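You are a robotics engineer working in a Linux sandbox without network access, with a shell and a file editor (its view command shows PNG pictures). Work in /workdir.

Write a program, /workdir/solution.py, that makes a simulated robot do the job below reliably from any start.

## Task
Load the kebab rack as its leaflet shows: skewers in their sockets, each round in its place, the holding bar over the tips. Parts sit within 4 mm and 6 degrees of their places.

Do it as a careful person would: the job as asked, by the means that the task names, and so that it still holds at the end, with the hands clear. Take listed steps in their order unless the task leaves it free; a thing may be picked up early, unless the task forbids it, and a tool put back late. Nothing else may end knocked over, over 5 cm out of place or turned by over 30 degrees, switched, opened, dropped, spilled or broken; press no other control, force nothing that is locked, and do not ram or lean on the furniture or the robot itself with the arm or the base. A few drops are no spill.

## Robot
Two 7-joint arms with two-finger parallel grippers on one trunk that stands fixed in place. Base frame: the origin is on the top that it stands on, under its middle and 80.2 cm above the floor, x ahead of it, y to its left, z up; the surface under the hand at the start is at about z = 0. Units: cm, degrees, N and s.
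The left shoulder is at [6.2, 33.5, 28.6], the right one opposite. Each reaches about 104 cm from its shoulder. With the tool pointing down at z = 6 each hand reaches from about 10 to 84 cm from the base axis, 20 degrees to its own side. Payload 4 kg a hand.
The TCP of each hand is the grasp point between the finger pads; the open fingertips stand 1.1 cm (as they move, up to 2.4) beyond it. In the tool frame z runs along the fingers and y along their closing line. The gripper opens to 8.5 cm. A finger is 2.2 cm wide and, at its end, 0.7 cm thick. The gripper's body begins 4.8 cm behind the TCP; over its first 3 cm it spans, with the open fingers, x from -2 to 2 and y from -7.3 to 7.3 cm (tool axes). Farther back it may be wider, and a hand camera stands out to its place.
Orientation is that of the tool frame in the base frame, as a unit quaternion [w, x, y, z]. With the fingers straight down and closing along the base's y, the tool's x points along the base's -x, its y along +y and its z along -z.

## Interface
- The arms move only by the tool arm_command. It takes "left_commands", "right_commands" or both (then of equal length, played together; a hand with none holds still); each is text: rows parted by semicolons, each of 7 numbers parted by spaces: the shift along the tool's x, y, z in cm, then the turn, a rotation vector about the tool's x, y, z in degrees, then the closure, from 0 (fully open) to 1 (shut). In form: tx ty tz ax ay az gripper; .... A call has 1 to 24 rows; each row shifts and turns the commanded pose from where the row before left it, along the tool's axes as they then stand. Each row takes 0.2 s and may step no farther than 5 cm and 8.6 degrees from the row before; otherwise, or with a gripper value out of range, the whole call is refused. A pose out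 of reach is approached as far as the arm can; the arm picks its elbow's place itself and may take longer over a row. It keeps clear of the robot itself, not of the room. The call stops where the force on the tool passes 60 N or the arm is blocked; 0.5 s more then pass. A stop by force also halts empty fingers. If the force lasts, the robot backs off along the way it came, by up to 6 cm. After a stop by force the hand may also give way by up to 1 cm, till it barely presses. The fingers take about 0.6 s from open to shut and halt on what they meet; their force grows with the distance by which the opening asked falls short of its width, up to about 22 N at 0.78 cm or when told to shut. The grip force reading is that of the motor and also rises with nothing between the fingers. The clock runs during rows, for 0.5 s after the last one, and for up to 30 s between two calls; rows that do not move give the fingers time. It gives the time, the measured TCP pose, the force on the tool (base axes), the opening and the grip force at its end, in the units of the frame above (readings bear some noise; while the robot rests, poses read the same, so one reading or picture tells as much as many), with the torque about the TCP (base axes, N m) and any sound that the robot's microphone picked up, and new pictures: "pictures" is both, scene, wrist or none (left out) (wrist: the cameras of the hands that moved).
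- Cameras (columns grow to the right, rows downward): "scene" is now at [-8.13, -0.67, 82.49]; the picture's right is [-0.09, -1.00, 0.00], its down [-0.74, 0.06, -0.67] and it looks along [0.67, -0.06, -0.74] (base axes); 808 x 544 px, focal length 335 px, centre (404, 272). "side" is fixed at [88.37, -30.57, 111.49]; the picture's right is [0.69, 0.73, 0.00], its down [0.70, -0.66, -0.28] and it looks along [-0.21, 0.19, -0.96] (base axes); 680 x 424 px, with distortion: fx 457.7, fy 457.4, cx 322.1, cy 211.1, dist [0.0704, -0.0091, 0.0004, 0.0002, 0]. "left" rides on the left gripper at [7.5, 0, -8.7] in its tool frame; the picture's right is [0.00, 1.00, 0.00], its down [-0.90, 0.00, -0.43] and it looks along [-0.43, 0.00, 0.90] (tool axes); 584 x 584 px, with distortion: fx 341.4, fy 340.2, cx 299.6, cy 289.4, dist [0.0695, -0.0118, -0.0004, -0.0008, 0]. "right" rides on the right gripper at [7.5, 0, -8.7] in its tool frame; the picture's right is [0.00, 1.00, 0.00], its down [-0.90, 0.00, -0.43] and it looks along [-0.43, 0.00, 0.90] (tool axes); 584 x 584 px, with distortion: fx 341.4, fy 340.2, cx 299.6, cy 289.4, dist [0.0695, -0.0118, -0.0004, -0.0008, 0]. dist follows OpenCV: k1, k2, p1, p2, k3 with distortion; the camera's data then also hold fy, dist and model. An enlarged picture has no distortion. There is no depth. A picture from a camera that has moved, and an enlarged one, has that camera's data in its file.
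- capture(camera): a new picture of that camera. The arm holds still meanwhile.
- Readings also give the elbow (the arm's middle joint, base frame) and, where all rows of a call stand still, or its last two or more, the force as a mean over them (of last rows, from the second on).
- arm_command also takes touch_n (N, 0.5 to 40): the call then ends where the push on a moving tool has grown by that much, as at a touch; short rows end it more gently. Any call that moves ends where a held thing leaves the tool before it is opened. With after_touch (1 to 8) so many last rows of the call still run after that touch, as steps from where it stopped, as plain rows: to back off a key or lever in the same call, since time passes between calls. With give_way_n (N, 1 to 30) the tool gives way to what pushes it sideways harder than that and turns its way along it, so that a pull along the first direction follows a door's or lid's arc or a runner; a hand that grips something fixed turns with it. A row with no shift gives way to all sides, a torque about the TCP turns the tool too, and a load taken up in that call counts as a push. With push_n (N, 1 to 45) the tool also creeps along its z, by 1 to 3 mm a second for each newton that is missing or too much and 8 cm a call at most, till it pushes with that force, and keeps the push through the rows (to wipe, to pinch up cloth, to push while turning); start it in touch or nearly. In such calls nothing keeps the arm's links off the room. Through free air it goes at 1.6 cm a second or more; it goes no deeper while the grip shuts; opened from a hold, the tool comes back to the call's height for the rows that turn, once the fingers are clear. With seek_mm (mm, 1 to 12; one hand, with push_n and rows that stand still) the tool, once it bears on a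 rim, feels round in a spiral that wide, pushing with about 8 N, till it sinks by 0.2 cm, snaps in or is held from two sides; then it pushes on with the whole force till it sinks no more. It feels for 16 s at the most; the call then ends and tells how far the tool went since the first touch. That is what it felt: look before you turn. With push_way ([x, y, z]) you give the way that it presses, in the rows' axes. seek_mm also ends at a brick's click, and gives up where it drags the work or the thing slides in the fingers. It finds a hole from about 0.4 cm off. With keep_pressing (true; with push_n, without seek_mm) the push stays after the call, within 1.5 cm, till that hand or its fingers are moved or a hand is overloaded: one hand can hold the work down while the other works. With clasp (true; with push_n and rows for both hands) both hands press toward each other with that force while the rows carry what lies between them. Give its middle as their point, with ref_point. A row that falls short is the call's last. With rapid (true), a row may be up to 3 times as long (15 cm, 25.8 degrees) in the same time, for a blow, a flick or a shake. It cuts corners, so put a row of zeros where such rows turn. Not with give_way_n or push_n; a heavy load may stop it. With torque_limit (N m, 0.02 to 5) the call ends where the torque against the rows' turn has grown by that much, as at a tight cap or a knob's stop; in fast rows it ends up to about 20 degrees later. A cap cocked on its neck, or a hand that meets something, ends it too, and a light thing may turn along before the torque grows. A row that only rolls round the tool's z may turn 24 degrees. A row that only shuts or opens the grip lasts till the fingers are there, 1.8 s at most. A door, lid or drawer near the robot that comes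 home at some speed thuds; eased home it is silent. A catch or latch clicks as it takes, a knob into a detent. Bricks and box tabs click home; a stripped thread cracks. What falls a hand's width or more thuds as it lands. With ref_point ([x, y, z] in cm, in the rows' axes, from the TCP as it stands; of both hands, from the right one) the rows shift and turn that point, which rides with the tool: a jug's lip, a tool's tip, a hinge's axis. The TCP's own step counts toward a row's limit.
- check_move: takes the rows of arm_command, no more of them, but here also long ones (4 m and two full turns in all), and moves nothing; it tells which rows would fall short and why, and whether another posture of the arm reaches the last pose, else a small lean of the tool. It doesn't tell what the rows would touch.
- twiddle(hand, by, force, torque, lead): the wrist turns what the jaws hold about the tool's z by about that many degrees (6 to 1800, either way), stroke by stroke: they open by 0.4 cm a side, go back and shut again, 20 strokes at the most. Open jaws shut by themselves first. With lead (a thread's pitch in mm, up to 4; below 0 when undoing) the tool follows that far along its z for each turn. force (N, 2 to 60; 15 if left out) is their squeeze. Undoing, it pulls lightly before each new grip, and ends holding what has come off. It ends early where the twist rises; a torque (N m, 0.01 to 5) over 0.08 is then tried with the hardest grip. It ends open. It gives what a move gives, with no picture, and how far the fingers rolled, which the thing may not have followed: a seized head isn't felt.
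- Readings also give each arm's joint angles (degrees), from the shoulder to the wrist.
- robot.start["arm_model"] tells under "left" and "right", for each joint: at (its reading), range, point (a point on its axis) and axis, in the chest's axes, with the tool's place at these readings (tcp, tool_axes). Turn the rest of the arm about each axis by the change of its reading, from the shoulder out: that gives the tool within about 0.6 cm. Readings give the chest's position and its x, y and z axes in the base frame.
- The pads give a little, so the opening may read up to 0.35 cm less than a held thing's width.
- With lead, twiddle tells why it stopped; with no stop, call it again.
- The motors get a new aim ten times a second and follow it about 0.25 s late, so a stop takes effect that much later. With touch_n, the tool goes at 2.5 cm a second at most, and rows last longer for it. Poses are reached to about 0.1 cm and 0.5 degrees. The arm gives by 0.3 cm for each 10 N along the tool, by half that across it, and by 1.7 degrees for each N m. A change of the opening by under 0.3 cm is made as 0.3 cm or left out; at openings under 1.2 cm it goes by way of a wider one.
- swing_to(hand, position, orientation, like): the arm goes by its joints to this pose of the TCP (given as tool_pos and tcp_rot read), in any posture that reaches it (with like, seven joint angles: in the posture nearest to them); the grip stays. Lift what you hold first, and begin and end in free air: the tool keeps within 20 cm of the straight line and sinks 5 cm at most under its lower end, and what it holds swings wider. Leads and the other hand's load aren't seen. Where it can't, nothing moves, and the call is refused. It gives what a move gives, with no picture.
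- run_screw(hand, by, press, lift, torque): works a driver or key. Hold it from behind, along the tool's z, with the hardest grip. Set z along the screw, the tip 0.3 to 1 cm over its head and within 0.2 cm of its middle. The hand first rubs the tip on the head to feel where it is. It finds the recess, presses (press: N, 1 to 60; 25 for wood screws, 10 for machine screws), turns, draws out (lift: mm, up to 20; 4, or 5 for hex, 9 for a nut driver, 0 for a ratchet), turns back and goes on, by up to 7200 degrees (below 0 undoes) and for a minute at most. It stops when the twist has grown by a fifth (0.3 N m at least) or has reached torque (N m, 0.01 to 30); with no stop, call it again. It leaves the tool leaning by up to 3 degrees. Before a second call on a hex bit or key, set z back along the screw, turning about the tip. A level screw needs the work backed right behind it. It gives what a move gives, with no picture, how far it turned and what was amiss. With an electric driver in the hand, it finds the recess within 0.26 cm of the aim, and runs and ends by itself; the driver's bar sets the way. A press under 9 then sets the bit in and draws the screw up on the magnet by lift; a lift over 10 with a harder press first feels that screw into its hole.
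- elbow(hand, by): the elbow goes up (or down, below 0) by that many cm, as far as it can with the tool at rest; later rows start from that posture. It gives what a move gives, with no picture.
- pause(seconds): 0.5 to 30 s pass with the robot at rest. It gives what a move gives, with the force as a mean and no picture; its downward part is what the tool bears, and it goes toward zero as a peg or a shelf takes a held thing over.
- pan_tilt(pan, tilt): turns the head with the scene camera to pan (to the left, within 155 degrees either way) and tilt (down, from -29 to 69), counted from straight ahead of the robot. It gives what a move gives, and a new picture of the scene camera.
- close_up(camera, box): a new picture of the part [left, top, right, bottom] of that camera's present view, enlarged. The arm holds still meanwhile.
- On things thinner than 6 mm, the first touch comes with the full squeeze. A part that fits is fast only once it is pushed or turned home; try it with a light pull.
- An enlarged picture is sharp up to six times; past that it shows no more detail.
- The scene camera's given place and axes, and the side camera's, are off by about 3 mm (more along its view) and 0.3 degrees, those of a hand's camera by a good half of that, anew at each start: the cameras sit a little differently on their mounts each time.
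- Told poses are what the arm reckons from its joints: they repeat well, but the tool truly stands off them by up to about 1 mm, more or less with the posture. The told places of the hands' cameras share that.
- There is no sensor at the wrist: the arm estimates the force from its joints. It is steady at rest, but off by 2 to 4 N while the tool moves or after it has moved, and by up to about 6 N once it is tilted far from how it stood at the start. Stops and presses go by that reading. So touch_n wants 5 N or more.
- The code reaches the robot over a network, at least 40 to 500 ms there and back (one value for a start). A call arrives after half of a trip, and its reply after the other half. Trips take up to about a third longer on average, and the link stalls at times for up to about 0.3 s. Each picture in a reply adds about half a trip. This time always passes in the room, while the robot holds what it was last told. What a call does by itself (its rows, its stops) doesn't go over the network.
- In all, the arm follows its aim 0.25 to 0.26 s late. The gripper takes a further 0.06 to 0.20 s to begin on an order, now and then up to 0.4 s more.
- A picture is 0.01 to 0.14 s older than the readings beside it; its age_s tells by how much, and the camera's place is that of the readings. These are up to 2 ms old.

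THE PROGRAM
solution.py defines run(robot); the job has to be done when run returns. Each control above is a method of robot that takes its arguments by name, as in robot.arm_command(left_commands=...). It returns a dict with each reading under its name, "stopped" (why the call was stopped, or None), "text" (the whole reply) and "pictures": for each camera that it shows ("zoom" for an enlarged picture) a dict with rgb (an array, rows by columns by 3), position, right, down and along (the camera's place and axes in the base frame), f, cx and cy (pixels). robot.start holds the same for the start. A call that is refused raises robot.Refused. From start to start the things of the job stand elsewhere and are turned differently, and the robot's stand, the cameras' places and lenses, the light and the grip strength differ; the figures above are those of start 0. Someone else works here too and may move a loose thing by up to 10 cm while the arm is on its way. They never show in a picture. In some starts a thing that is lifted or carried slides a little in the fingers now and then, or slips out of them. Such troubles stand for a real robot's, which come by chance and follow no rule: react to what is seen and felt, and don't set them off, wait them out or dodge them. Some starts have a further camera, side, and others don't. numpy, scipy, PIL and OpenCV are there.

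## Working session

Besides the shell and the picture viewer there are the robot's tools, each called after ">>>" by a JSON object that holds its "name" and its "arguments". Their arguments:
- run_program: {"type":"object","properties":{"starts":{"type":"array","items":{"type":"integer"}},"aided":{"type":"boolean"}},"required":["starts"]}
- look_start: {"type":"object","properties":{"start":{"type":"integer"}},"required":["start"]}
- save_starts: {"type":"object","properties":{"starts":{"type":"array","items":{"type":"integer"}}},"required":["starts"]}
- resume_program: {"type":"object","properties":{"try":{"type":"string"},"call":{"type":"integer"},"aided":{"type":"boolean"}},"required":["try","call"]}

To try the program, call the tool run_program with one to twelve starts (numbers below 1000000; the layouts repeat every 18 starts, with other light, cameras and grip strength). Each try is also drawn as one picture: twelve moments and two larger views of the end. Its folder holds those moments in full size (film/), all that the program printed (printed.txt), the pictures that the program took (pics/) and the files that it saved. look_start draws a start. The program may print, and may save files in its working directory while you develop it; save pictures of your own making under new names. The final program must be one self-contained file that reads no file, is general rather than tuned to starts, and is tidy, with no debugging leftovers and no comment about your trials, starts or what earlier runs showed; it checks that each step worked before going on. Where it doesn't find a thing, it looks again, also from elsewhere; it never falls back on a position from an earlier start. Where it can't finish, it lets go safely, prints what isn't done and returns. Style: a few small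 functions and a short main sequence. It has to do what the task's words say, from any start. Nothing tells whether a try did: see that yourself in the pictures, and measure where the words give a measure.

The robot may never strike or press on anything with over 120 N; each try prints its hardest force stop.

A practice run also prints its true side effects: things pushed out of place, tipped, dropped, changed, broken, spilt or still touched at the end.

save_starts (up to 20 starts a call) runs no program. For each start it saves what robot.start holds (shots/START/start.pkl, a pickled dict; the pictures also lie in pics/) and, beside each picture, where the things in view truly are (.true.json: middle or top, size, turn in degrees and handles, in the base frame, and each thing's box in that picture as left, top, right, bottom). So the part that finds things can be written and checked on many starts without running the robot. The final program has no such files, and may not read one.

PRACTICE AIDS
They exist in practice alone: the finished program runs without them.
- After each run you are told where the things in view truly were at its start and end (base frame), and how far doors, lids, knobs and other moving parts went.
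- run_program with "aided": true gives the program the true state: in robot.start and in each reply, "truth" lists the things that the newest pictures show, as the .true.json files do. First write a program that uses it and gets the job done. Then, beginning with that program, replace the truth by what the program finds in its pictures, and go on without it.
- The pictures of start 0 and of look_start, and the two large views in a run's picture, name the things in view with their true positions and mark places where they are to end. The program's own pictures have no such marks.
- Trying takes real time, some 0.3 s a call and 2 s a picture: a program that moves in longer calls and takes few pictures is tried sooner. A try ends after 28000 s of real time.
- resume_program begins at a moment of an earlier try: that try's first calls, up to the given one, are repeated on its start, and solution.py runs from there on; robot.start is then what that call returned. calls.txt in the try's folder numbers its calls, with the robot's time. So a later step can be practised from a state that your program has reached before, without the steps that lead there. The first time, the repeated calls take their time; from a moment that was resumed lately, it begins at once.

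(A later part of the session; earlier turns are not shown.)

```bash
cd /workdir && cat src/c_arm.py src/d_bench.py
```

```text
def facing(heading, lean=0.0):
    """Fingers down, the camera on the side of heading, and the fingertips swung that way by lean."""
    return spin(heading) @ frame(turn=(0, -lean, 0)) @ frame(turn=(180, 0, 0))


class Arm:
    """One arm: pose is that of its tool, load the thing that it holds, in the tool frame."""

    UPPER, FORE, HAND = 42.1, 31.4, 31.0
    ELBOW_UP = [-14, 10, 0, 85, 0, 85, 44]

    def __init__(self, robot, name):
        self.robot, self.name, self.side = robot, name, 1 if name == "left" else -1
        self.shoulder = np.add(robot.start["chest position"], robot.start["arm_model"][name]["point"][1])
        self.home = frame((40, 46 * self.side, 38)) @ facing(-30 * self.side)
        self.width, self.load, self.grey = 8.5, None, white(robot, name)
        self.read(robot.start)

    def read(self, reply):
        self.pose = frame(reply[self.name + "_tool_pos"])
        self.pose[:3, :3] = Rotation.from_quat(np.roll(reply[self.name + "_tcp_rot"], -1)).as_matrix()
        self.opening = reply[self.name + "_opening"]
        return reply

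    def ease(self, tool):
        """Degrees left to the nearest joint's end at this pose, with the elbow up; below 0 out of reach."""
        wrist = tool[:3, 3] - self.HAND * tool[:3, 2] - self.shoulder
        span = np.linalg.norm(wrist)
        if not 24.5 < span < self.UPPER + self.FORE:
            return -1.0
        bend = np.degrees(np.arccos((span ** 2 - self.UPPER ** 2 - self.FORE ** 2) / (2 * self.UPPER * self.FORE)))
        dip = np.arccos((span ** 2 + self.FORE ** 2 - self.UPPER ** 2) / (2 * span * self.FORE))
        fore = np.cos(dip) * wrist / span - np.sin(dip) * unit(UP - wrist * wrist[2] / span ** 2)
        pitch = np.degrees(np.arccos(fore @ tool[:3, 2]))
        roll = np.degrees(np.arccos(np.clip(-unit(np.cross(fore, tool[:3, 2])) @ tool[:3, 1], -1, 1)))
        return min(bend - 12, 145 - bend, 117 - pitch, pitch - 10, (165 - roll) / 2)

    def heading(self, tool):
        """The tool's heading, counted so that a turn from one heading to another never passes the wrist's stop."""
        out = azimuth(tool[:3, 3] - self.HAND * tool[:3, 2] - self.shoulder)
        return out + wrap(azimuth(tool[:3, 1]) + 90 - out)

    def path(self, goals, step):
        """Poses along straight lines from the tool through the goals."""
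        poses = [self.pose]
        for b in goals:
            a = poses[-1]
            heading, swing, shift = self.heading(a), self.heading(b) - self.heading(a), b[:3, 3] - a[:3, 3]
            tip = turn_of(between(spin(-heading) @ a, spin(-heading - swing) @ b))
            count = int(max(np.linalg.norm(shift) / step, (abs(swing) + np.linalg.norm(tip)) / 7.5)) + 1
            poses += [frame(a[:3, 3] + t * shift) @ spin(t * swing) @ frame(-a[:3, 3]) @ a @ frame(turn=t * tip)
                      for t in np.arange(1, count + 1) / count] + [b]
        return poses

    def go(self, *goals, step=3.0, **options):
        """Moves through the goals; tells whether it got there. A load that has left the fingers is forgotten."""
        poses, closure = self.path(goals, step)[:-1], 1 - self.width / 8.5
        rows = [" ".join(f"{value:.4f}" for value in (*move[:3, 3], *turn_of(move), closure))
                for move in map(between, poses, poses[1:])]
        for i in range(0, len(rows), 24):
            reply = self.read(self.robot.arm_command(**{self.name + "_commands": "; ".join(rows[i:i + 24])}, **options))
            if self.load and self.opening < 0.5 * THICKNESS[self.load.kind]:
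                self.load = None
            if reply["stopped"] or np.linalg.norm((poses[min(i + 24, len(rows))] - self.pose)[:3, 3]) > 1.5:
                return False
        return True

    def jaws(self, width):
        self.width, self.load = width, None
        self.go(self.pose)

    def rise(self, height):
        """Goes straight up toward that height, as far as the arm reaches with ease."""
        tops = [raised(self.pose, by) for by in np.arange(height - self.pose[2, 3], 0, -1.0)]
        for top in [top for top in tops if self.ease(top) > 4][:1]:
            self.go(top, step=2.0)

    def go_home(self):
        """Goes up and swings to the place where the arm waits, in its usual posture."""
        self.rise(40)
        quaternion = np.roll(Rotation.from_matrix(self.home[:3, :3]).as_quat(), 1).tolist()
        self.read(self.robot.swing_to(hand=self.name, position=self.home[:3, 3].tolist(), orientation=quaternion,
                                      like=self.ELBOW_UP))

    def look(self, box=None):
        reply = self.robot.close_up(camera=self.name, box=box) if box else self.robot.capture(camera=self.name)
        hiding = [(hand_shape(self.opening - 0.15 * (self.opening > 1))[:9], self.pose)]
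        return View(reply["pictures"]["zoom" if box else self.name], self.grey, hiding)


class Bench:
    """What is known of the table: the board, the rack with what is on it, the loose things, and the room left free."""

    def __init__(self, robot):
        self.robot, self.arms = robot, [Arm(robot, "left"), Arm(robot, "right")]
        self.board = self.rack = self.last_stop = None
        self.loaded, self.loose, self.fixtures = list(SHAPES["rack"]), [], []
        self.wanted, self.doubted, self.bumps = Counter(kind for kind, _ in SLOTS), [], []
        self.setbacks, self.dice = 0, np.random.default_rng(0)

    def whim(self):
        """A factor for a choice's merit: 1 at first, and more at random after setbacks, so that other ways are tried."""
        return self.dice.uniform(0.8 ** self.setbacks, 1)

    def missing(self):
        return self.wanted - Counter(kind for kind, _ in self.loose)

    def nearest(self, kind):
        """The loose thing of this kind that lies nearest to the rack; after many setbacks, any."""
        things = [thing for thing in self.loose if thing.kind == kind]
        if not things:
            raise Mishap(f"no {kind} is in sight")
        return min(things, key=lambda thing: apart(thing.pose, self.rack) * self.whim())

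    def forget(self, thing):
        self.loose = [other for other in self.loose if other is not thing]

    def add(self, kind, slot):
        """Notes that a thing now sits in this slot of the rack."""
        _, y, z = slot[:3, 3]
        self.loaded += [tuple(np.add(prism, (0, y, 0, 0, 0, z, z))) for prism in SHAPES[kind]]
        self.wanted[kind] -= 1
        self.doubted, self.bumps, self.setbacks = [], [], 0

    def lose_rack(self):
        """The rack has to be found anew; till then, the place where it was is kept clear of."""
        self.bumps.append(apply(self.rack, surface(self.loaded)))
        self.rack = None

    def obstacles(self, arm, near, reach, but=None):
        """Points on all that stands within reach of the pose near, other than this arm and the thing but."""
        things = [(resting(*thing), thing.pose) for thing in self.loose if thing is not but]
        things += [(hand_shape(8.5), other.home) for other in self.arms if other is not arm]
        things += [] if self.rack is None else [(self.loaded, self.rack)]
        points = np.vstack(self.fixtures + self.bumps + [apply(pose, surface(shape)) for shape, pose in things])
        return points[np.linalg.norm(points[:, :2] - near[:2, 3], axis=1) < reach]

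    def floor(self, points, margin=0.0):
        """The height of the table, the board (taken wider by the margin) or the tray under each point."""
        def over(pose, half):
            return pose is not None and np.all(abs(apply(np.linalg.inv(pose), points)[:, :2]) < half, 1)

        return np.maximum(BOARD_Z * over(self.board, self.half + margin), TRAY_Z * over(self.rack, (6, 15)))

    def over_floor(self, tool, width):
        """The tool's pose, raised as far as it takes to keep the hand off the floor."""
        points = apply(tool, corners(hand_shape(width)))
        return raised(tool, max(0, (self.floor(points, 2) + 0.15 - points[:, 2]).max()))

    def leeway(self, arm, near, reach):
        """A function that tells how well a pose of the tool keeps clear of things and the joints' ends; 1 is plenty."""
        points, shapes = self.obstacles(arm, near, reach + 32), [(hand_shape(max(arm.width, arm.opening)), np.eye(4))]
        shapes += [(SHAPES[arm.load.kind], arm.load.pose)] if arm.load else []
        tree = cKDTree(points)

        def margin(tool):
            close = points[tree.query_ball_point(apply(tool, (0, 0, -14)), 26)]
            return min(1, arm.ease(tool) / 10, *(distance(shape, tool @ pose, close).min(initial=9) / 2 for shape, pose in shapes))

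        return margin

    def way(self, arm, goal):
        """The shortest of some ways to the goal that keeps the hand and its load in reach and clear of everything."""
        line, across = arm.path([goal], 1.0), unit(np.cross(UP, (goal - arm.pose)[:3, 3]))
        margin = self.leeway(arm, line[len(line) // 2], apart(arm.pose, goal) / 2)
        ends = [(end[:3, 3], margin(end) - 0.15) for end in (arm.pose, goal)]

        def length(way):
            return np.linalg.norm(np.diff([pose[:3, 3] for pose in (arm.pose, *way)], axis=0), axis=1).sum()

        def clear(tool, least):
            return margin(tool) > min(least, *(there + np.linalg.norm(tool[:3, 3] - end) / 20 for end, there in ends))

        ways = [[frame(side * across + max(0, top - pose[2, 3]) * UP) @ pose for pose in (line[i], line[-1 - j])] + [goal]
                for i, j in product((0, len(line) // 4, len(line) // 2 - 1), repeat=2)
                for top in (0, 17, 21, 24, 28, 33) for side in (0, -6, 6)]
        for least, way in product((0.85, 0.25), sorted(ways, key=length)) if margin(goal) > 0 else ():
            if all(clear(tool, least) for tool in arm.path(way, 1.5)):
                return way

    def travel(self, arm, goal):
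        """Takes the hand and its load to the goal; where it doesn't get there, it sets out once more from its home."""
        self.park(but=arm)
        load = arm.load
        for _ in range(2):
            way = self.way(arm, goal)
            if way and arm.go(*way) and arm.load is load:
                self.last_stop = goal[:3, 3]
                return
            self.last_stop = arm.pose[:3, 3]
            if arm.load is not load:
                raise Mishap(f"the {load.kind} has left the fingers")
            arm.go_home()
        raise Mishap("the hand did not get there")

    def park(self, but=None):
        for arm in self.arms:
            if arm is not but and np.linalg.norm((arm.pose - arm.home)[:3, 3]) > 2:
                arm.go(*self.way(arm, arm.home) or [arm.pose])
                arm.go_home()


def head_view(robot, box=None):
    reply = robot.close_up(camera="scene", box=box) if box else robot.capture(camera="scene")
    return View(reply["pictures"]["zoom" if box else "scene"], white(robot, "scene"))


def look_twice(bench, arm, tool, width):
    """A view from this pose of the tool, where the hand ends, and one from beside it."""
    arm.width, views = width, []
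    margin = bench.leeway(arm, tool, 0)
    beside = max((raised(tool @ frame((0, side, 0)), up) for up in (1, 5) for side in (-7, 7)),
                 key=lambda pose: margin(pose) - apart(pose, arm.pose) / 100)
    for pose in (beside, tool):
        bench.travel(arm, pose)
        views.insert(0, arm.look())
    return views


def look_down(bench, point):
    """Two views of the board about that point, by the hand that gets best above it."""
    options, inward = [], unit((bench.board[:3, 3] - point) * (1 - UP))
    for arm in bench.arms:
        arm.width = 8.5
        margin = bench.leeway(arm, frame(point), 25)
        for heading, off in product(range(0, 360, 20), (0, 6, 12)):
            tool = frame(point * (1 - UP) + off * inward + 24 * UP) @ facing(heading, 25) @ frame((-10, 0, -3))
            effort = off + apart(tool, arm.pose) / 20 + abs(arm.heading(tool) - arm.heading(arm.pose)) / 30
            options.append((min(arm.ease(tool), 35) * bench.whim() + 50 * margin(tool) - effort, arm, tool))
    return look_twice(bench, *max(options, key=first)[1:], 8.5)


def outward(pose):
    """The same pose, or its half turn: the one whose x points away from the robot."""
    return pose @ spin(180 * (pose[:2, 0] @ pose[:2, 3] < 0))


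def distinct(matches, known=()):
    """The poses of the matches, the best first, without those that repeat a better or a known one."""
    poses = list(known)
    for _, pose in sorted(matches, key=first, reverse=True):
        if all(apart(pose, other) > 2.5 for other in poses):
            poses.append(pose)
    return poses[len(known):]


def find_board(bench):
    """Finds the blue board; its frame has y along it and x away from the robot."""
    places = grid(60, 90, 0.5) + [65, 0, BOARD_Z]
    for pan in (None, 0, 45, -45):
        if pan is not None:
            bench.robot.pan_tilt(pan=pan, tilt=48)
        view = head_view(bench.robot)
        blue = np.uint8(view.sample(view.masks["board"], view.project(places)) > 0.5).reshape(241, -1)
        _, labels = cv2.connectedComponents(cv2.morphologyEx(blue, cv2.MORPH_OPEN, np.ones((5, 5))))
        patch = places[labels.ravel() == np.bincount(labels.ravel(), blue.ravel()).argmax()]
        centre, size, angle = cv2.minAreaRect(np.float32(patch[:, :2]))
        if 80 < max(size) < 100 and 32 < min(size) < 42 and view.shows(patch, ()).all():
            bench.board = outward(frame((*centre, 0), (angle + 90 * (size[0] > size[1])) * UP))
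            bench.half = np.sort(size) / 2
            return note_clutter(bench, view)
    raise Mishap("the board is not in sight")


def note_clutter(bench, view):
    """Whatever isn't bare table behind the board, the leaflet above all, is kept clear of, as is the room off its ends."""
    points = apply(bench.board, [(-bench.half[0] - back, y, z) for back in range(2, 30, 2) for y in range(-60, 61, 2)
                                 for z in range(1, 26, 2) if z < 2 * back])
    bare = cv2.erode(cv2.medianBlur(view.masks["wood"] + view.masks["board"], 3), np.ones((3, 3)))
    walls = [(x, side * (bench.half[1] + 14), z) for x in range(-6, 20, 3) for side in (-1, 1) for z in range(3, 60, 4)]
    bench.fixtures += [points[view.sample(bare, view.project(points)) < 0.5], apply(bench.board, walls)]


def find_rack(bench, sights, places):
    """Finds the rack in these sights, and then again from close by."""
    for rough in (outward(pose) for views in sights for pose in distinct(spot(views, "rack", attitudes("rack"), places))):
        views, turns = look_down(bench, rough[:3, 3]), [spin(azimuth(rough[:3, 0]) + turn) for turn in (0, -2, 2, -4, 4)]
        _, rack = locate(views, "rack", turns, rough[:3, 3], 2.5)
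        score, rack = fit(views, bench.loaded, rack, slack("rack", rack))
        if score > SURE["rack"]:
            bench.rack, bench.bumps = rack, []
            return


def refresh(bench, views, near, reach):
    """Measures the rack, and the loose things within reach of that point, anew in a hand's views."""
    if bench.rack is not None and views[0].shows(apply(bench.rack, grid(5, 14, 2)), ()).mean() > 0.6:
        score, rack = fit(views, bench.loaded, bench.rack, slack("rack", bench.rack))
        bench.rack = rack if score > SURE["rack"] else bench.rack
    for i, (kind, old) in enumerate(bench.loose):
        if apart(old, frame(near)) < reach:
            score, new = relocate(views, kind, old, 2)
            bench.loose[i] = Thing(kind, new if score > SURE[kind] else old)


def sightings(bench):
    """Batches of sights of the board: from where a hand last was, from the head, then from the hands all along it."""
    def from_above(point):
        views = look_down(bench, point)
        refresh(bench, views, point, 30)
        known = [(resting(*thing), thing.pose) for thing in bench.loose]
        for view, (shape, pose) in product(views, known + [([*bench.loaded, WALL], bench.rack)] * (bench.rack is not None)):
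            view.discount(shape, pose)
        return [views]

    if bench.last_stop is not None:
        yield from_above(bench.last_stop)
    else:
        whole = head_view(bench.robot)
        yield [[head_view(bench.robot, whole.box(apply(bench.board, corners([block(-24, 20, y - 26, y + 26, 0, 7)]))))]
               for y in np.array([0, -0.62, 0.62]) * bench.half[1]]
    for x, y in ((0.3, 0), (0, -0.7), (0, 0.7), (-0.7, 0.35), (-0.7, -0.35)):
        yield from_above(apply(bench.board, (*bench.half * (x, y), 0)))


def survey(bench, kinds):
    """Finds the rack and the missing things of these kinds, looking from more places while any are not found."""
    places, doubted = apply(bench.board, grid(*(bench.half + 22), 0.5)), []
    places = places[cKDTree(bench.fixtures[0]).query(places + 2 * UP)[0] > 2]
    for sights in sightings(bench):
        stereo = len(sights[0]) > 1
        within = places[bench.floor(places, 22 if stereo else 3) > 0]
        if bench.rack is None:
            find_rack(bench, sights, within)
        for kind in set(kinds) & set(bench.missing()):
            poses = attitudes(kind)[:1 if kind == "skewer" and not stereo else None]
            matches = [found for views in sights for found in spot(views, kind, poses, within)]
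            for pose in distinct(matches, [thing.pose for thing in bench.loose if thing.kind == kind]):
                if any(apart(pose, other) < 2 for other in bench.doubted):
                    doubted.append(Thing(kind, pose))
                elif bench.missing()[kind]:
                    bench.loose.append(Thing(kind, pose))
        if bench.rack is not None and not set(kinds) & set(bench.missing()):
            return
    bench.loose += doubted[:1]
    if bench.rack is None:
        raise Mishap("the rack is not in sight")


def review(bench, views, thing):
    """Measures a loose thing and what is round it anew in a hand's views; gives that thing as it now lies."""
    near = thing.pose[:3, 3]
    bench.forget(thing)
    refresh(bench, views, near, 12)
    for view in views:
        view.hiding.append((bench.loaded, bench.rack))
    levels = dict.fromkeys(bench.floor(np.vstack([near, near + grid(3, 3, 3)])))
    poses = [raised(pose, level - BOARD_Z) for level in levels for pose in attitudes(thing.kind)]
    score, pose = max(locate(views, thing.kind, poses, near, 3), match(views, *thing), key=first)
    if score < SURE[thing.kind]:
        bench.doubted.append(thing.pose)
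        raise Mishap(f"the {thing.kind} is not where it was")
    bench.loose.append(Thing(thing.kind, pose))
    return bench.loose[-1]


def seated(bench, views, kind, slot):
    """Whether the views show a thing of this kind in this slot of the rack; one that is stuck above it counts as loose."""
    for view in views:
        view.hiding.append((bench.loaded, bench.rack))
    score, pose = fit(views, SHAPES[kind], bench.rack @ slot, slack(kind, slot))
    shown, home = score > 0.7 * SURE[kind], np.linalg.norm((pose - bench.rack @ slot)[:3, 3]) < 0.8
    if shown and not home and kind == "bar":
        bench.loose.append(Thing(kind, pose))
    return shown and home
```

```bash
cd /workdir && cat src/e_steps.py
```

```text
def grip_of(kind, place, lean):
    """The tool's pose in the frame of the thing that it grips at this place along it and with this lean."""
    return frame((0, place, 0) if kind == "bar" else place * UP) @ facing(90, lean) @ frame(-HANDLING[kind].pad * UP)


def hovers(kind, tool, goal):
    """Where the tool stops over the goal, ahead and to the robot's side of it, so that its camera sees load and goal."""
    how, (ahead, left) = HANDLING[kind], spin(azimuth(tool[:3, 1]) + 90)[:3, :2].T
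    return [frame(x * ahead - np.copysign(y, left @ tool[:3, 3]) * left) @ raised(tool, how.hover - goal[2, 3])
            for x, y in how.asides]


def comfort(bench, arm, tools, room):
    """Up to about 1, the more so with joints and hand far from their limits; below 0 where it won't do."""
    ease = min(map(arm.ease, tools))
    return (min((ease - 3) / 25, (room - 0.25) / 1.5, 1) + ease / 500 * (ease > 3 and room > 0.25)) * bench.whim()


def grasps(bench, arm, thing, grip):
    """The comfort of each way to take the thing with this grip, and the turn of the thing's frame that goes with it."""
    how, points = HANDLING[thing.kind], bench.obstacles(arm, thing.pose, 30, but=thing)
    for flip, angle in product((0,) if thing.kind == "skewer" else (0, 180), how.angles):
        twist = frame(turn=(0, flip, 0)) @ spin(angle)
        tool = thing.pose @ twist @ grip
        if tool[2, 2] < -0.5 and abs(tool[2, 1]) < 0.5 and arm.ease(tool) > 0:
            lifted = bench.over_floor(tool, how.width)
            room = min(distance(hand_shape(how.width), raised(lifted, by), points).min(initial=9) for by in (0, 3))
            askew, shallow = abs(tool[2, 1]), (lifted - tool)[2, 3] / (2.4 - how.pad)
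            yield comfort(bench, arm, [lifted, raised(lifted, LOOK)], room) * max(0, 1 - 2 * askew - shallow ** 2), twist


def seats(bench, arm, kind, grip, goal, slide=0):
    """The comfort of each way to bring a gripped thing to the goal, its turn there, and how far above it to let go."""
    how, points = HANDLING[kind], bench.obstacles(arm, goal, 30)
    for angle in how.angles:
        tool = goal @ spin(angle) @ grip
        for drop in np.arange(0, slide + 0.01, 0.4) if tool[2, 2] < -0.5 and abs(tool[2, 1]) < 0.1 and arm.ease(tool) > 0 else ():
            room = distance(hand_shape(how.width - 0.7), raised(tool, drop), points).min(initial=9)
            if room > 0.6:
                tools = [tool, *hovers(kind, tool, goal), raised(tool, how.hover - goal[2, 3])]
                yield comfort(bench, arm, tools, room + slide) * (1 - drop / 10), spin(angle), drop
                break


def free_spots(bench, kind, near):
    """Some poses in which a thing can be put down on the open board, the nearest to the pose near first."""
    points, shape = bench.obstacles(None, bench.board, 70), [tube(2, -2, 2)] if kind in ROUNDS else SHAPES[kind]
    turns = {"skewer": range(0, 360, 45), "bar": (0, 45, 90, 135)}.get(kind, [0])
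    spots = sorted((bench.board @ frame(spot) for spot in grid(*(bench.half - 6), 5)), key=lambda spot: apart(spot, near))
    poses = (spot @ spin(turn) @ HANDLING[kind].lying for spot in spots for turn in turns)
    return islice((pose for pose in poses if distance(shape, pose, points).min(initial=9) > 3
                   and (bench.floor(apply(pose, corners(shape)), -3) == BOARD_Z).all()), 8 * len(turns))


def best_plan(bench, thing, goal, grips, direct):
    """The best way to take the thing to the goal with one of these grips, or None."""
    options = []
    for arm, (rank, hold) in product(bench.arms, enumerate(grips)):
        grip, slide = grip_of(thing.kind, *hold), 6 * (direct and thing.kind in ROUNDS)
        ease, twist = max(grasps(bench, arm, thing, grip), key=first, default=(0, None))
        for seat, turn, drop in seats(bench, arm, thing.kind, grip, goal, slide) if ease > 0 else ():
            score = min(ease, seat) + 0.3 * (ease + seat) - 0.3 * rank / len(grips) - apart(thing.pose, arm.home) / 150
            if seat > 0:
                options.append((score, Plan(arm, thing, twist, grip, between(bench.rack, goal) @ turn, drop, direct, min(ease, seat))))
    return max(options, key=first, default=(0, None))[1]


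def detour(bench, thing, goal=None):
    """A way to move the thing onto the open board, to a spot from where it can well be taken to the goal; or None."""
    how, options = HANDLING[thing.kind], [(0, None)]
    grips = [hold for hold in how.grips + how.odd_grips
             if any(ease > 0 for arm in bench.arms for ease, _ in grasps(bench, arm, thing, grip_of(thing.kind, *hold)))]
    for spot in free_spots(bench, thing.kind, thing.pose) if grips else ():
        plan = best_plan(bench, thing, spot, grips, False)
        onward = plan and (plan if goal is None else best_plan(bench, Thing(thing.kind, spot), goal, how.grips, True))
        if onward:
            options.append((plan.comfort + onward.comfort, plan))
            if onward.comfort > 0.7 and len(options) > 4:
                break
    return max(options, key=first)[1]


def make_plan(bench, thing, slot):
    """A way to take the thing to its slot; else to a better spot; else to move a neighbour out of its way; else None."""
    goal, body = bench.rack @ slot, apply(thing.pose, surface(SHAPES[thing.kind]))
    neighbours = [other for other in bench.loose if other is not thing and other.kind != "skewer"
                  and distance(SHAPES[other.kind], other.pose, body).min() < 3]
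    return (best_plan(bench, thing, goal, HANDLING[thing.kind].grips, True) or detour(bench, thing, goal)
            or next(filter(None, (detour(bench, other) for other in neighbours)), None))


def drag_way(bench, thing):
    """The free shift of a thing after which the fingers get round it best."""
    (kind, pose), how = thing, HANDLING[thing.kind]
    points, grips = bench.obstacles(None, pose, 30), [grip_of(kind, *hold) for hold in (how.grips[0], *how.odd_grips[:2])]

    def room(shift):
        return distance(SHAPES[kind], frame(shift) @ pose, points).min(initial=9)

    def merit(shift):
        eases = [ease for arm, grip in product(bench.arms, grips) for ease, _ in grasps(bench, arm, Thing(kind, frame(shift) @ pose), grip)]
        return max(eases, default=-9) + min(room(shift), 5) / 5

    shifts = [far * spin(way)[:3, 0] for far in (2, 4, 7) for way in range(0, 360, 30)]
    free = [shift for shift in shifts if min(room(share * shift) for share in (0.25, 0.5, 0.75, 1)) > min(0, room(0 * shift)) - 0.2
            and bench.floor((pose[:3, 3] + shift)[None], -2) > 0]
    return max(free or shifts, key=merit)


def aim(bench, plan):
    """Looks at the thing from above. Gives it as it lies and the turn to take it with; None if the plan no longer fits."""
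    arm, (kind, pose) = plan.arm, plan.thing
    views = look_twice(bench, arm, raised(pose @ plan.twist @ plan.grip, LOOK), HANDLING[kind].width)
    thing = review(bench, views, plan.thing)
    swings = [(np.linalg.norm(turn_of(between(arm.pose, thing.pose @ twist @ plan.grip))), twist)
              for ease, twist in grasps(bench, arm, thing, plan.grip) if ease > 0]
    swing, twist = min(swings, key=first, default=(180, None))
    return thing, twist if swing < 15 else None


def lift(bench, arm, free):
    """Draws the load straight up; one that is free to move aside is first drawn out from under what overhangs it."""
    kind, margin = arm.load.kind, bench.leeway(arm, arm.pose, 0)
    starts = [frame(shift + 0.2 * UP) @ arm.pose for shift in grid(1.5 * free, 1.5 * free, 0.75)]
    start = max(starts, key=lambda tool: min(0.15, *(margin(raised(tool, by)) for by in range(5))) - apart(tool, arm.pose) / 100)
    if not arm.go(start, raised(start, 4), step=1.0) or not arm.load:
        raise Mishap(f"the {kind} did not come up")


def pick(bench, plan):
    """Takes the thing; tells whether it did. If it lies otherwise than planned, it only notes that."""
    (thing, twist), arm, how = aim(bench, plan), plan.arm, HANDLING[plan.thing.kind]
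    if twist is None:
        return False
    kind, pose = thing
    tool = bench.over_floor(pose @ twist @ plan.grip, how.width)
    if not (arm.go(raised(tool, LOOK - 1), raised(tool, how.near)) and arm.go(tool, touch_n=8)):
        bench.bumps.append(apply(arm.pose, [(0, side * (how.width / 2 + 0.4), 2.4) for side in (-1, 1)]))
        raise Mishap(f"the fingers met something beside the {kind}")
    score, now = fit([arm.look()], resting(kind, pose), pose, slack(kind, pose))
    bench.forget(thing)
    if score < 0.6 * SURE[kind] or apart(now, pose) > 0.7:
        raise Mishap(f"the {kind} has moved")
    arm.jaws(0)
    if abs(arm.opening - THICKNESS[kind]) > 0.1 * THICKNESS[kind] + 0.1:
        arm.jaws(how.width)
        bench.doubted.append(pose)
        raise Mishap(f"the fingers missed the {kind}")
    bench.fixtures += [apply(pose, surface([prism])) for prism in resting(kind, pose)[len(SHAPES[kind]):]]
    arm.load = Thing(kind, between(arm.pose, pose @ twist))
    lift(bench, arm, free=pose[2, 3] < 5 and (pose[2, 2] < 0.9 or kind != "skewer"))
    return True


def gauge(arm, view):
    """Measures how the load sits between the fingers."""
    kind, pose = arm.load.kind, arm.pose @ arm.load.pose
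    if kind != "bar":
        view = arm.look(view.box(apply(pose, corners(SHAPES[kind])[:, None] + grid(0.7, 0.7, 1.4)).reshape(-1, 3)))
    score, pose = max((fit([view], SHAPES[kind], pose, play(kind) * wider, tries=30) for wider in (1, 2.5)), key=first)
    if score < 0.5 * SURE[kind]:
        raise Mishap(f"the {kind} can't be made out in the fingers")
    arm.load = Thing(kind, between(arm.pose, fit([view], HOLE, pose, FINE)[1] if kind in ROUNDS else pose))


def sight(bench, arm, goal):
    """Measures the load and the rack with one camera, so that its errors cancel; gives the goal as it then stands."""
    kind, views = arm.load.kind, []
    for tool in hovers(kind, bench.rack @ goal @ np.linalg.inv(arm.load.pose), goal):
        bench.travel(arm, tool)
        views.append((arm.look(), arm.pose))
    gauge(arm, views[-1][0])
    for view, tool in views:
        view.hiding.append((SHAPES[kind], tool @ arm.load.pose))
    views = list(map(first, views))
    score, rack = fit(views, bench.loaded, bench.rack, slack("rack", bench.rack))
    if score < 0.7 * SURE["rack"]:
        bench.lose_rack()
        raise Mishap("the rack is not where it was")
    bench.rack, top = rack, HANDLING[kind].entry - 3
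    mates = [prism for prism in bench.loaded if prism[6] > top and (kind == "bar" or abs(prism[1] - goal[1, 3]) < 1)]
    return fit(views, mates, rack, FINE)[1] @ goal


def lower(arm, goal, drop, wider):
    """Feels the load down onto the goal, trying all round it; tells whether it is on, or has left the fingers."""
    kind, grip = arm.load.kind, np.linalg.inv(arm.load.pose)
    how, toward = HANDLING[kind], azimuth((goal @ grip)[:3, 1]) + 90 + 30 * wider - azimuth(goal[:3, 0])
    ring = [frame(how.give * (1 + 0.8 * wider) * spin(toward + angle)[:3, 0]) for angle in (0, 180, 60, 240, 120, 300)]
    height = how.entry + 0.6

    def reach(miss, level, **options):
        return arm.load and arm.go(raised(goal @ miss @ grip, level - goal[2, 3]), **options)

    clear = reach(np.eye(4), height + 1.1)
    for miss in (np.eye(4), *(spin(turn) for turn in (0.8, -0.8) if kind == "bar"), *ring):
        if not (clear and reach(miss, height, step=0.5, touch_n=9)):
            break
        if reach(miss, how.bite, step=0.2, touch_n=7):
            reach(miss, goal[2, 3] + drop + 0.1, step=0.5, touch_n=7)
            return True
        height = min(how.entry, arm.pose[2, 3] - grip[2, 3] + 0.2) + 0.6
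        clear = reach(miss, height + 0.2, step=0.7)
    return not arm.load


def place(bench, plan, slot):
    """Brings the load into its slot, lets go and checks that it sits there."""
    arm, kind, how = plan.arm, plan.thing.kind, HANDLING[plan.thing.kind]
    for wider in range(1 if kind in ROUNDS else 3):
        if lower(arm, sight(bench, arm, plan.goal), plan.drop, wider):
            arm.jaws(how.width - 0.7)
        arm.rise(how.hover + plan.grip[2, 3])
        if not arm.load:
            break
    if arm.load or not seated(bench, [arm.look()], kind, slot):
        raise Mishap(f"the {kind} does not sit in its place")


def put_down(bench, arm, goal):
    """Sets the load down on the board at the goal."""
    kind = arm.load.kind
    tool = bench.over_floor(goal @ np.linalg.inv(arm.load.pose), HANDLING[kind].width)
    bench.travel(arm, raised(tool, 5))
    arm.go(tool, touch_n=6)
    arm.jaws(HANDLING[kind].width)
    arm.rise(tool[2, 3] + LOOK)
    bench.loose.append(Thing(kind, goal))


def drag(bench, thing):
    """Draws a thing that the fingers can't get round toward the open, with the shut fingertips pressed on its top."""
    thing = review(bench, look_down(bench, thing.pose[:3, 3]), thing)
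    bench.forget(thing)
    shift, body = drag_way(bench, thing), apply(thing.pose, surface(SHAPES[thing.kind]))
    top, options = thing.pose[:3, 3].copy(), []
    top[2] = body[np.linalg.norm(body[:, :2] - top[:2], axis=1) < 2.5, 2].max()
    for arm in bench.arms:
        arm.width = arm.opening = 0
        margin = bench.leeway(arm, thing.pose, 7)
        for heading, lean in product(range(0, 360, 15), (0, 20, 40)):
            tool = frame(top) @ facing(heading, lean) @ frame(-2.4 * UP)
            options.append((min(margin(frame(by) @ tool) for by in (0 * UP, 5 * UP, shift)) * bench.whim() - lean / 400, arm, tool))
    merit, arm, tool = max(options, key=first)
    if merit < 0:
        raise Mishap(f"the {thing.kind} is out of reach")
    bench.travel(arm, raised(tool, 5))
    arm.go(raised(tool, -1.5), step=0.5, touch_n=6)
    arm.go(frame(shift) @ arm.pose, step=0.5, push_n=8, push_way=(-tool[2, :3]).tolist())
    arm.rise(top[2] + LOOK)


def let_go(bench):
    """Frees both hands: they go up, and a load goes onto the board."""
    for arm in bench.arms:
        arm.rise(19)
        if arm.load:
            kind, grip = arm.load.kind, np.linalg.inv(arm.load.pose)
            goals = [(ease, spot @ turn) for spot in free_spots(bench, kind, arm.pose)
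                     for ease, turn, _ in seats(bench, arm, kind, grip, spot)]
            if not goals:
                raise Mishap(f"there is no room to put the {kind} down")
            put_down(bench, arm, max(goals, key=first)[1])


def fell_in(bench, kind, slot):
    """Whether a thing that was lost over its slot sits in it after all."""
    if bench.rack is None or apart(frame(bench.last_stop), bench.rack @ slot) > 10:
        return False
    views = look_down(bench, apply(bench.rack @ slot, (-10, 0, 0)))
    refresh(bench, views, bench.last_stop, 0)
    return seated(bench, views, kind, slot)


def fill(bench, kind, slot):
    """Fills one slot of the rack; after a mishap it takes stock and tries again."""
    for _ in range(12):
        try:
            let_go(bench)
            if bench.missing()[kind] and fell_in(bench, kind, slot):
                return bench.add(kind, slot)
            if bench.missing()[kind] or bench.rack is None:
                survey(bench, [kind])
            thing = bench.nearest(kind)
            plan = make_plan(bench, thing, slot)
            if plan is None:
                drag(bench, thing)
            elif pick(bench, plan):
                if plan.direct:
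                    place(bench, plan, slot)
                    return bench.add(kind, slot)
                put_down(bench, plan.arm, bench.rack @ plan.goal)
        except Mishap as mishap:
            print(f"Trying again: {mishap}.")
            bench.setbacks += 1
    raise Mishap(f"the {kind} could not be placed")


def run(robot):
    bench, to_do = Bench(robot), list(SLOTS)
    try:
        for arm in bench.arms:
            arm.go_home()
        find_board(bench)
        survey(bench, bench.wanted)
        while to_do:
            fill(bench, *to_do[0])
            to_do.pop(0)
        bench.park()
        print("The rack is loaded.")
    except (Mishap, robot.Refused) as trouble:
        print(f"Stopped, as {trouble}. Not placed:", ", ".join(kind for kind, _ in to_do) or "nothing")
        with suppress(Mishap, robot.Refused):
            let_go(bench)
            bench.park()
```

```bash
cd /workdir && cat src/z_debug.py rs.py x_resume.py x_drop.py lg.sh
```

```text
# ---------------- development only
import pickle, time, traceback
_N=[0]; _LAST={}; _T0=time.process_time()
np.set_printoptions(precision=2,suppress=True,linewidth=200)
_BRIEF=[]; _print=print; _LOG=open('log.txt','w')
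def _say(*a): _print(f"[{_LAST.get('clock',0):.0f}|{_LAST.get('calls',0)}]",*a,file=_LOG,flush=True)
def print(*a): _say(*a); _print(f"[{_LAST.get('clock',0):.0f}]",*a)
class _Spy:
    def __init__(s,r): s.r=r; s.start=r.start; s.Refused=r.Refused
    def __getattr__(s,name):
        def call(**k):
            rep=getattr(s.r,name)(**k); _LAST['calls']=_LAST.get('calls',0)+1
            if 'clock' in rep: _LAST['clock']=rep['clock']; _LAST['rep']=rep
            if rep.get('pictures'):
                _LAST['truth']=rep.get('truth',[]); _N[0]+=1
                for cam,p in rep['pictures'].items():
                    o=dict(p,truth=_LAST['truth'],cam=k.get('camera'),**{q:w for q,w in _LAST['rep'].items() if q.endswith(('_pos','_rot','_opening'))}); o['rgb']=cv2.imencode('.png',p['rgb'])[1]
                    pickle.dump(o,open(f'{_N[0]:03d}.pkl','wb'))
            ex=[l for l in rep['text'].split('\n') if any(w in l for w in ('reach','sound','hear','thud','left the'))]
            if rep.get('stopped') or ex:
                h='left' if 'left_commands' in k else 'right'
                _say('   !',name,h,rep['stopped'],ex,rep[h+'_tool_pos'],rep[h+'_ft_force'],'open',rep[h+'_opening'],np.round(rep[h+'_joint angles']))
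            return rep
        return call
def _true(kind,pose):
    c=[t for t in _LAST.get('truth',[]) if kind in t['name']]
    if not c: return ''
    mid=apply(pose,(0,0,{'skewer':4.2,'rack':7.6}.get(kind,0)))
    t=min(c,key=lambda t:np.linalg.norm(t['centre']-mid))
    return f"err {mid-t['centre']} truetilt {t['tilt']}"+(f" yawerr {wrap(2*(azimuth(pose[:3,1])-t['yaw']))/2:.1f}" if kind in('bar','rack') else '')
def _tilt(p): return np.degrees(np.arccos(min(1,abs(p[2,2]))))
def _kind(shape): return next((k for k,v in SHAPES.items() if v is shape),'hole' if shape is HOLE else 'rack' if shape[0]==SHAPES['rack'][0] else 'mates').replace('held up','skewer').replace('fallen','skewer')
_depth=[0]
def _wrap(owner,name,show,quiet=False):
    f=owner[name] if isinstance(owner,dict) else getattr(owner,name)
    def g(*a,**k):
        _depth[0]+=quiet; t=time.process_time()
        try: out=f(*a,**k)
        finally: _depth[0]-=quiet
        if not _depth[0]: show(out,time.process_time()-t,*a,**k)
        return out
    if isinstance(owner,dict): owner[name]=g
    else: setattr(owner,name,g)
G=globals()
_wrap(G,'fit',lambda o,t,v,shape,pose,*a,**k:_say(f'  fit #{_N[0]}',_kind(shape),f'{o[0]:.2f} moved',between(pose,o[1])[:3,3],f'tilt {_tilt(o[1]):.1f}',_true(_kind(shape),o[1])))
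_wrap(G,'match',lambda *a,**k:None,True)
_wrap(G,'refresh',lambda *a,**k:None,True)
_wrap(G,'locate',lambda o,t,v,kind,*a,**k:_say(f'  locate #{_N[0]} {t:.0f}s',kind,f'{o[0]:.2f}',o[1][:3,3],f'tilt {_tilt(o[1]):.0f}',_true(kind,o[1])),True)
_wrap(G,'spot',lambda o,t,v,kind,*a,**k:len(v)>1 and _say(f'  spot #{_N[0]} {kind} {t:.0f}s',*[f'{s:.2f}{p[:2,3].round(1)}t{_tilt(p):.0f}'+('*' if _ok(kind,p) else '') for s,p in o]),True)
_wrap(G,'survey',lambda o,t,b,*a,**k:_say(f'survey {t:.0f}s',len(b.loose),'of',sum(b.wanted.values())))
def _ok(kind,pose): return any(kind in t['name'] and np.linalg.norm(t['centre']-apply(pose,(0,0,4.2*(kind=='skewer'))))<1.2 for t in _LAST['truth'])
_wrap(G,'make_plan',lambda p,t,*a:_say(f'PLAN {t:.0f}s',a[1].kind,a[1].pose[:3,3],'NONE') if p is None else _say(f'PLAN {t:.0f}s',p.thing.kind,p.thing.pose[:3,3],p.arm.name,'lean %.0f'%_tilt(p.grip),'h %.0f t %.0f'%(azimuth((p.thing.pose@p.twist@p.grip)[:3,1])+90,_tilt(p.thing.pose@p.twist@p.grip)),'-> %.0f'%(azimuth((a[0].rack@p.goal@p.grip)[:3,1])+90),p.goal[:3,3],'drop %.1f'%p.drop,'' if p.direct else 'PUT DOWN'))
_wrap(G,'lower',lambda o,t,arm,goal,*a:_say('  lower',o,'off',between(goal,arm.pose@arm.load.pose)[:3,3] if arm.load else None,'F',_LAST['rep'][arm.name+'_ft_force'],'open',arm.opening,'J',np.round(_LAST['rep'][arm.name+'_joint angles'])))
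_wrap(G,'drag_way',lambda o,t,*a:_say(f'  DRAG {t:.0f}s',o))
_fill=fill; _dead=set(); _make_plan=make_plan; _MIS=[0]; _survey=survey; _LIMIT=[6]
class _Skip(Exception): pass
def _state(bench,tag): pickle.dump(({k:v for k,v in vars(bench).items() if k not in('robot','arms')},[(a.pose,a.opening,a.load and tuple(a.load)) for a in bench.arms],_N[0]),open(f'{tag}{_N[0]:03d}.st','wb'))
def _plain(bench,tag):
    l=bench.loose; bench.loose=[tuple(t) for t in l]; _state(bench,tag); bench.loose=l
def make_plan(bench,thing,slot):
    _MIS[0]+=1; _plain(bench,'plan')
    if _MIS[0]>_LIMIT[0]: raise _Skip
    return _make_plan(bench,thing,slot)
def survey(bench,kinds):
    _plain(bench,'survey'); _survey(bench,kinds)
def fill(bench,kind,slot):
    _MIS[0]=0
    if kind!='skewer' and (slot[1,3] in _dead or kind=='bar' and _dead): return
    try: _fill(bench,kind,slot); _say('DONE',kind)
    except _Skip:
        print('SKIP',kind); _dead.add(slot[1,3]); bench.wanted[kind]-=1
        for t in sorted((t for t in bench.loose if t.kind==kind),key=lambda t:apart(t.pose,bench.rack))[:len([t for t in bench.loose if t.kind==kind])-bench.wanted[kind]]:
            bench.forget(t); bench.fixtures.append(apply(t.pose,surface(SHAPES[kind])))
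_run=run
def run(robot):
    try: _run(_Spy(robot))
    except Exception: _say(traceback.format_exc()); print(traceback.format_exc()[-300:])
    _say('cpu',round(time.process_time()-_T0))
"""rs.py RUN KIND NTH DROPS SEED: builds a practice solution.py that resumes RUN before the NTH plan of KIND; prints the call number"""
import sys,re,base64,zlib
from dev import *
run,kind,nth,drops,seed=sys.argv[1:6]; slots=int(sys.argv[6]) if len(sys.argv)>6 else 1
lines=[l for l in open(f'runs/{run}/log.txt') if 'PLAN' in l or 'DONE' in l]; files=sorted(glob.glob(f'runs/{run}/plan*.st'))
plans=[l for l in lines if 'PLAN' in l]; line=[l for l in plans if re.search(r'PLAN \d+s '+kind,l)][int(nth)]
done=sum('DONE' in l for l in lines[:lines.index(line)]); call=int(re.match(r'\[\d+\|(\d+)\]',line)[1])
st,arms,n=pickle.load(open(files[plans.index(line)],'rb')); st.pop('dice',None)
if len(st['fixtures'][0])==0: st['fixtures']=st['fixtures'][1:]
s0=pickle.load(open('shots/0/start.pkl','rb'))
data=dict(st=st,done=done,arms=[a[:2] for a in arms],grey={c:grey(run,c) for c in('left','right','scene')},extra={k:s0[k] for k in('arm_model','chest position')})
blob=base64.b64encode(zlib.compress(pickle.dumps(data))).decode()
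src=''.join(open(f).read() for f in sorted(glob.glob('src/*.py')))
open('solution.py','w').write(src+f'''
import base64,zlib
_D=pickle.loads(zlib.decompress(base64.b64decode("{blob}"))); _DROPS=[{drops}]; _RNG=np.random.default_rng({seed}); _SLOTS={slots}
'''+open('x_resume.py').read())
print(run,'call',call,line[:90])
white=lambda robot,c:_D['grey'][c]
_DROP=[None]; _Spy_get=_Spy.__getattr__; _LEFT=[0]
def _get(s,name):
    call=_Spy_get(s,name)
    def c2(**k):
        if name=='arm_command' and _DROP[0]:
            key=[q for q in k if q.endswith('commands')][0]; rows=k[key].split('; '); w=_DROP[0]; _DROP[0]=None
            n=int(_RNG.integers(min(2,len(rows)-1),len(rows))); rows=rows[:n+2]
            k[key]='; '.join(r if i<n else ' '.join(r.split()[:6]+[str(1-w/8.5)]) for i,r in enumerate(rows))
            rep=call(**k); h=key.split('_')[0]; print('DROPPED at',rep[h+'_tool_pos']); return dict(rep,stopped='dropped',**{h+'_opening':0.0})
        return call(**k)
    return c2
_Spy.__getattr__=_get
_place=place
def place(bench,plan,slot):
    if _LEFT[0]: _DROP[0]=THICKNESS[plan.thing.kind]+1.2; _LEFT[0]-=1; _MIS[0]=0
    _place(bench,plan,slot)
def _run(robot):
    robot.start=dict(_D['extra'],**robot.start); bench=Bench(robot); vars(bench).update(_D['st']); bench.loose=[Thing(*t) for t in bench.loose]
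    _LAST['clock']=robot.start['clock']
    for a in bench.arms: a.width=a.opening
    if len(bench.fixtures[1])!=270: bench.fixtures.insert(1,apply(bench.board,[(x,s*(bench.half[1]+14),z) for x in range(-6,20,3) for s in(-1,1) for z in range(3,60,4)]))
    try:
        for kind,slot in SLOTS[_D['done']:][:_SLOTS]: _LEFT[0]=_DROPS[0]; fill(bench,kind,slot)
        bench.park()
    except Mishap as m: print('STOPPED',m)

# practice only: lets things go on the way, to rehearse the recovery
_DROP=[None]; _RNG=[None]; _TODO=[0]
_Spy_get=_Spy.__getattr__
def _get(s,name):
    call=_Spy_get(s,name)
    def c2(**k):
        if name=='arm_command' and _DROP[0]:
            key=[q for q in k if q.endswith('commands')][0]; rows=k[key].split('; '); w=_DROP[0]; _DROP[0]=None
            n=int(_RNG[0].integers(min(3,len(rows)-1),len(rows))); rows=rows[:n+3]
            k[key]='; '.join(r if i<n else ' '.join(r.split()[:6]+[str(1-w/8.5)]) for i,r in enumerate(rows))
            rep=call(**k); h=key.split('_')[0]; print('DROPPED at',rep[h+'_tool_pos']); return dict(rep,stopped='dropped',**{h+'_opening':0.0})
        return call(**k)
    return c2
_Spy.__getattr__=_get
_place=place; _fill2=fill
def place(bench,plan,slot):
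    if _TODO[0]: _DROP[0]=THICKNESS[plan.thing.kind]+1.2; _TODO[0]=0
    _place(bench,plan,slot)
def fill(bench,kind,slot):
    if _RNG[0] is None: _RNG[0]=np.random.default_rng(int(abs(bench.board[0,3])*1000))
    i=[s is slot for _,s in SLOTS].index(True)
    if i not in SEQ: return
    _TODO[0]=SEQ[i]; _fill2(bench,kind,slot)
SEQ={0:1,1:1,2:0,3:1,4:1,5:1}
#!/bin/sh
# lg.sh run from to
cat runs/$1/log.txt | sed -e 's/; the commanded pose.*\] \[\([0-9]*\.[0-9]*, [-0-9.]*, [-0-9.]*\] \[\)/ [\1/' -e 's/the force on the tool changed by as much as was asked/TOUCH/' -e 's/arm_command //' -e 's/  */ /g' -e 's/\[ /[/g' | awk -F'[[|]' -v a=$2 -v b=$3 '$2>=a && $2<=b' | cut -c1-190
```

>>> {"name": "resume_program", "arguments": {"try": "025_start161", "call": 260, "aided": true}}

```text
start 161: the program ran to its end; ended at 1281 s after 192 calls; force stops 0; side effects: kebab bar was dropped, not set down; picture: runs/028_start161/film.png
truly, at the start (base frame, cm): steel skewer middle [67.5, 16.0, 7.8], turned 90.0 degrees; steel skewer middle [67.5, 23.0, 7.8], turned 90.0 degrees; steel skewer middle [67.5, 30.0, 7.8], turned 90.0 degrees; corn round middle [42.7, -15.3, 2.2], turned -25.0 degrees; onion round middle [59.8, -37.8, 2.2], turned 21.0 degrees; zucchini round middle [59.9, -28.4, 2.2], turned -6.0 degrees; sausage round middle [68.1, -27.7, 2.2], turned 13.0 degrees; corn round middle [72.4, -35.2, 2.2], turned -91.0 degrees; sausage round middle [69.0, -15.1, 2.2], turned -47.0 degrees; zucchini round middle [53.0, -26.8, 2.2], turned 125.0 degrees; sausage round middle [45.1, -31.7, 2.2], turned -12.0 degrees; onion round middle [44.0, -24.4, 2.2], turned 178.0 degrees; holding bar middle [52.5, 23.0, 2.6], turned 90.0 degrees;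 kebab leaflet middle [26.0, -3.1, 13.3], turned 92.0 degrees; kebab rack middle [58.5, -7.0, 7.6], turned 90.0 degrees; blue prep board middle [59.0, -7.0, 1.7], turned 90.0 degrees
truly, at the end (base frame, cm): steel skewer middle [58.5, -14.0, 8.4], turned 20.0 degrees; steel skewer middle [58.5, -7.0, 8.4], turned -8.0 degrees; corn round middle [58.5, -14.0, 5.6], turned 1.0 degrees; onion round middle [58.5, -0.1, 10.4], turned 53.0 degrees; zucchini round middle [58.5, -14.1, 10.4], turned 7.0 degrees; sausage round middle [58.5, -0.1, 8.0], turned 54.0 degrees; corn round middle [58.5, -7.0, 8.0], turned 55.0 degrees; sausage round middle [58.5, -14.0, 8.0], turned 72.0 degrees; zucchini round middle [58.5, -0.1, 5.6], turned 108.0 degrees; sausage round middle [58.5, -6.9, 10.4], turned 13.0 degrees; onion round middle [58.5, -7.0, 5.6], turned -146.0 degrees; holding bar middle [49.5, -11.2, 1.4], turned 89.0 degrees; kebab rack middle [58.5, -7.0, 7.6], turned 90.0 degrees; blue prep board middle [59.0, -7.0, 1.7], turned 90.0 degrees; kebab leaflet middle [26.0, -3.1, 13.3], turned 92.0 degrees; tea towel middle [25.2, -47.9, 2.3], its own corners [[35.9, -48.9, 0.3], [29.6, -38.6, 0.4], [29.6, -45.0, 6.1], [12.4, -63.4, 0.8]], 23% lying open
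[563] DROPPED at [53.59, 6.03, 20.0]
[563] Trying again: the bar has left the fingers.
[667] DROPPED at [49.09, -26.18, 17.66]
[667] Trying again: the bar has left the fingers.
[792] DROPPED at [48.97, -10.38, 12.65]
[792] Trying again: the bar has left the fingers.
[872] DROPPED at [50.18, -13.17, 17.77]
[872] Trying again: the bar has left the fingers.
[1281] STOPPED the bar could not be placed
```

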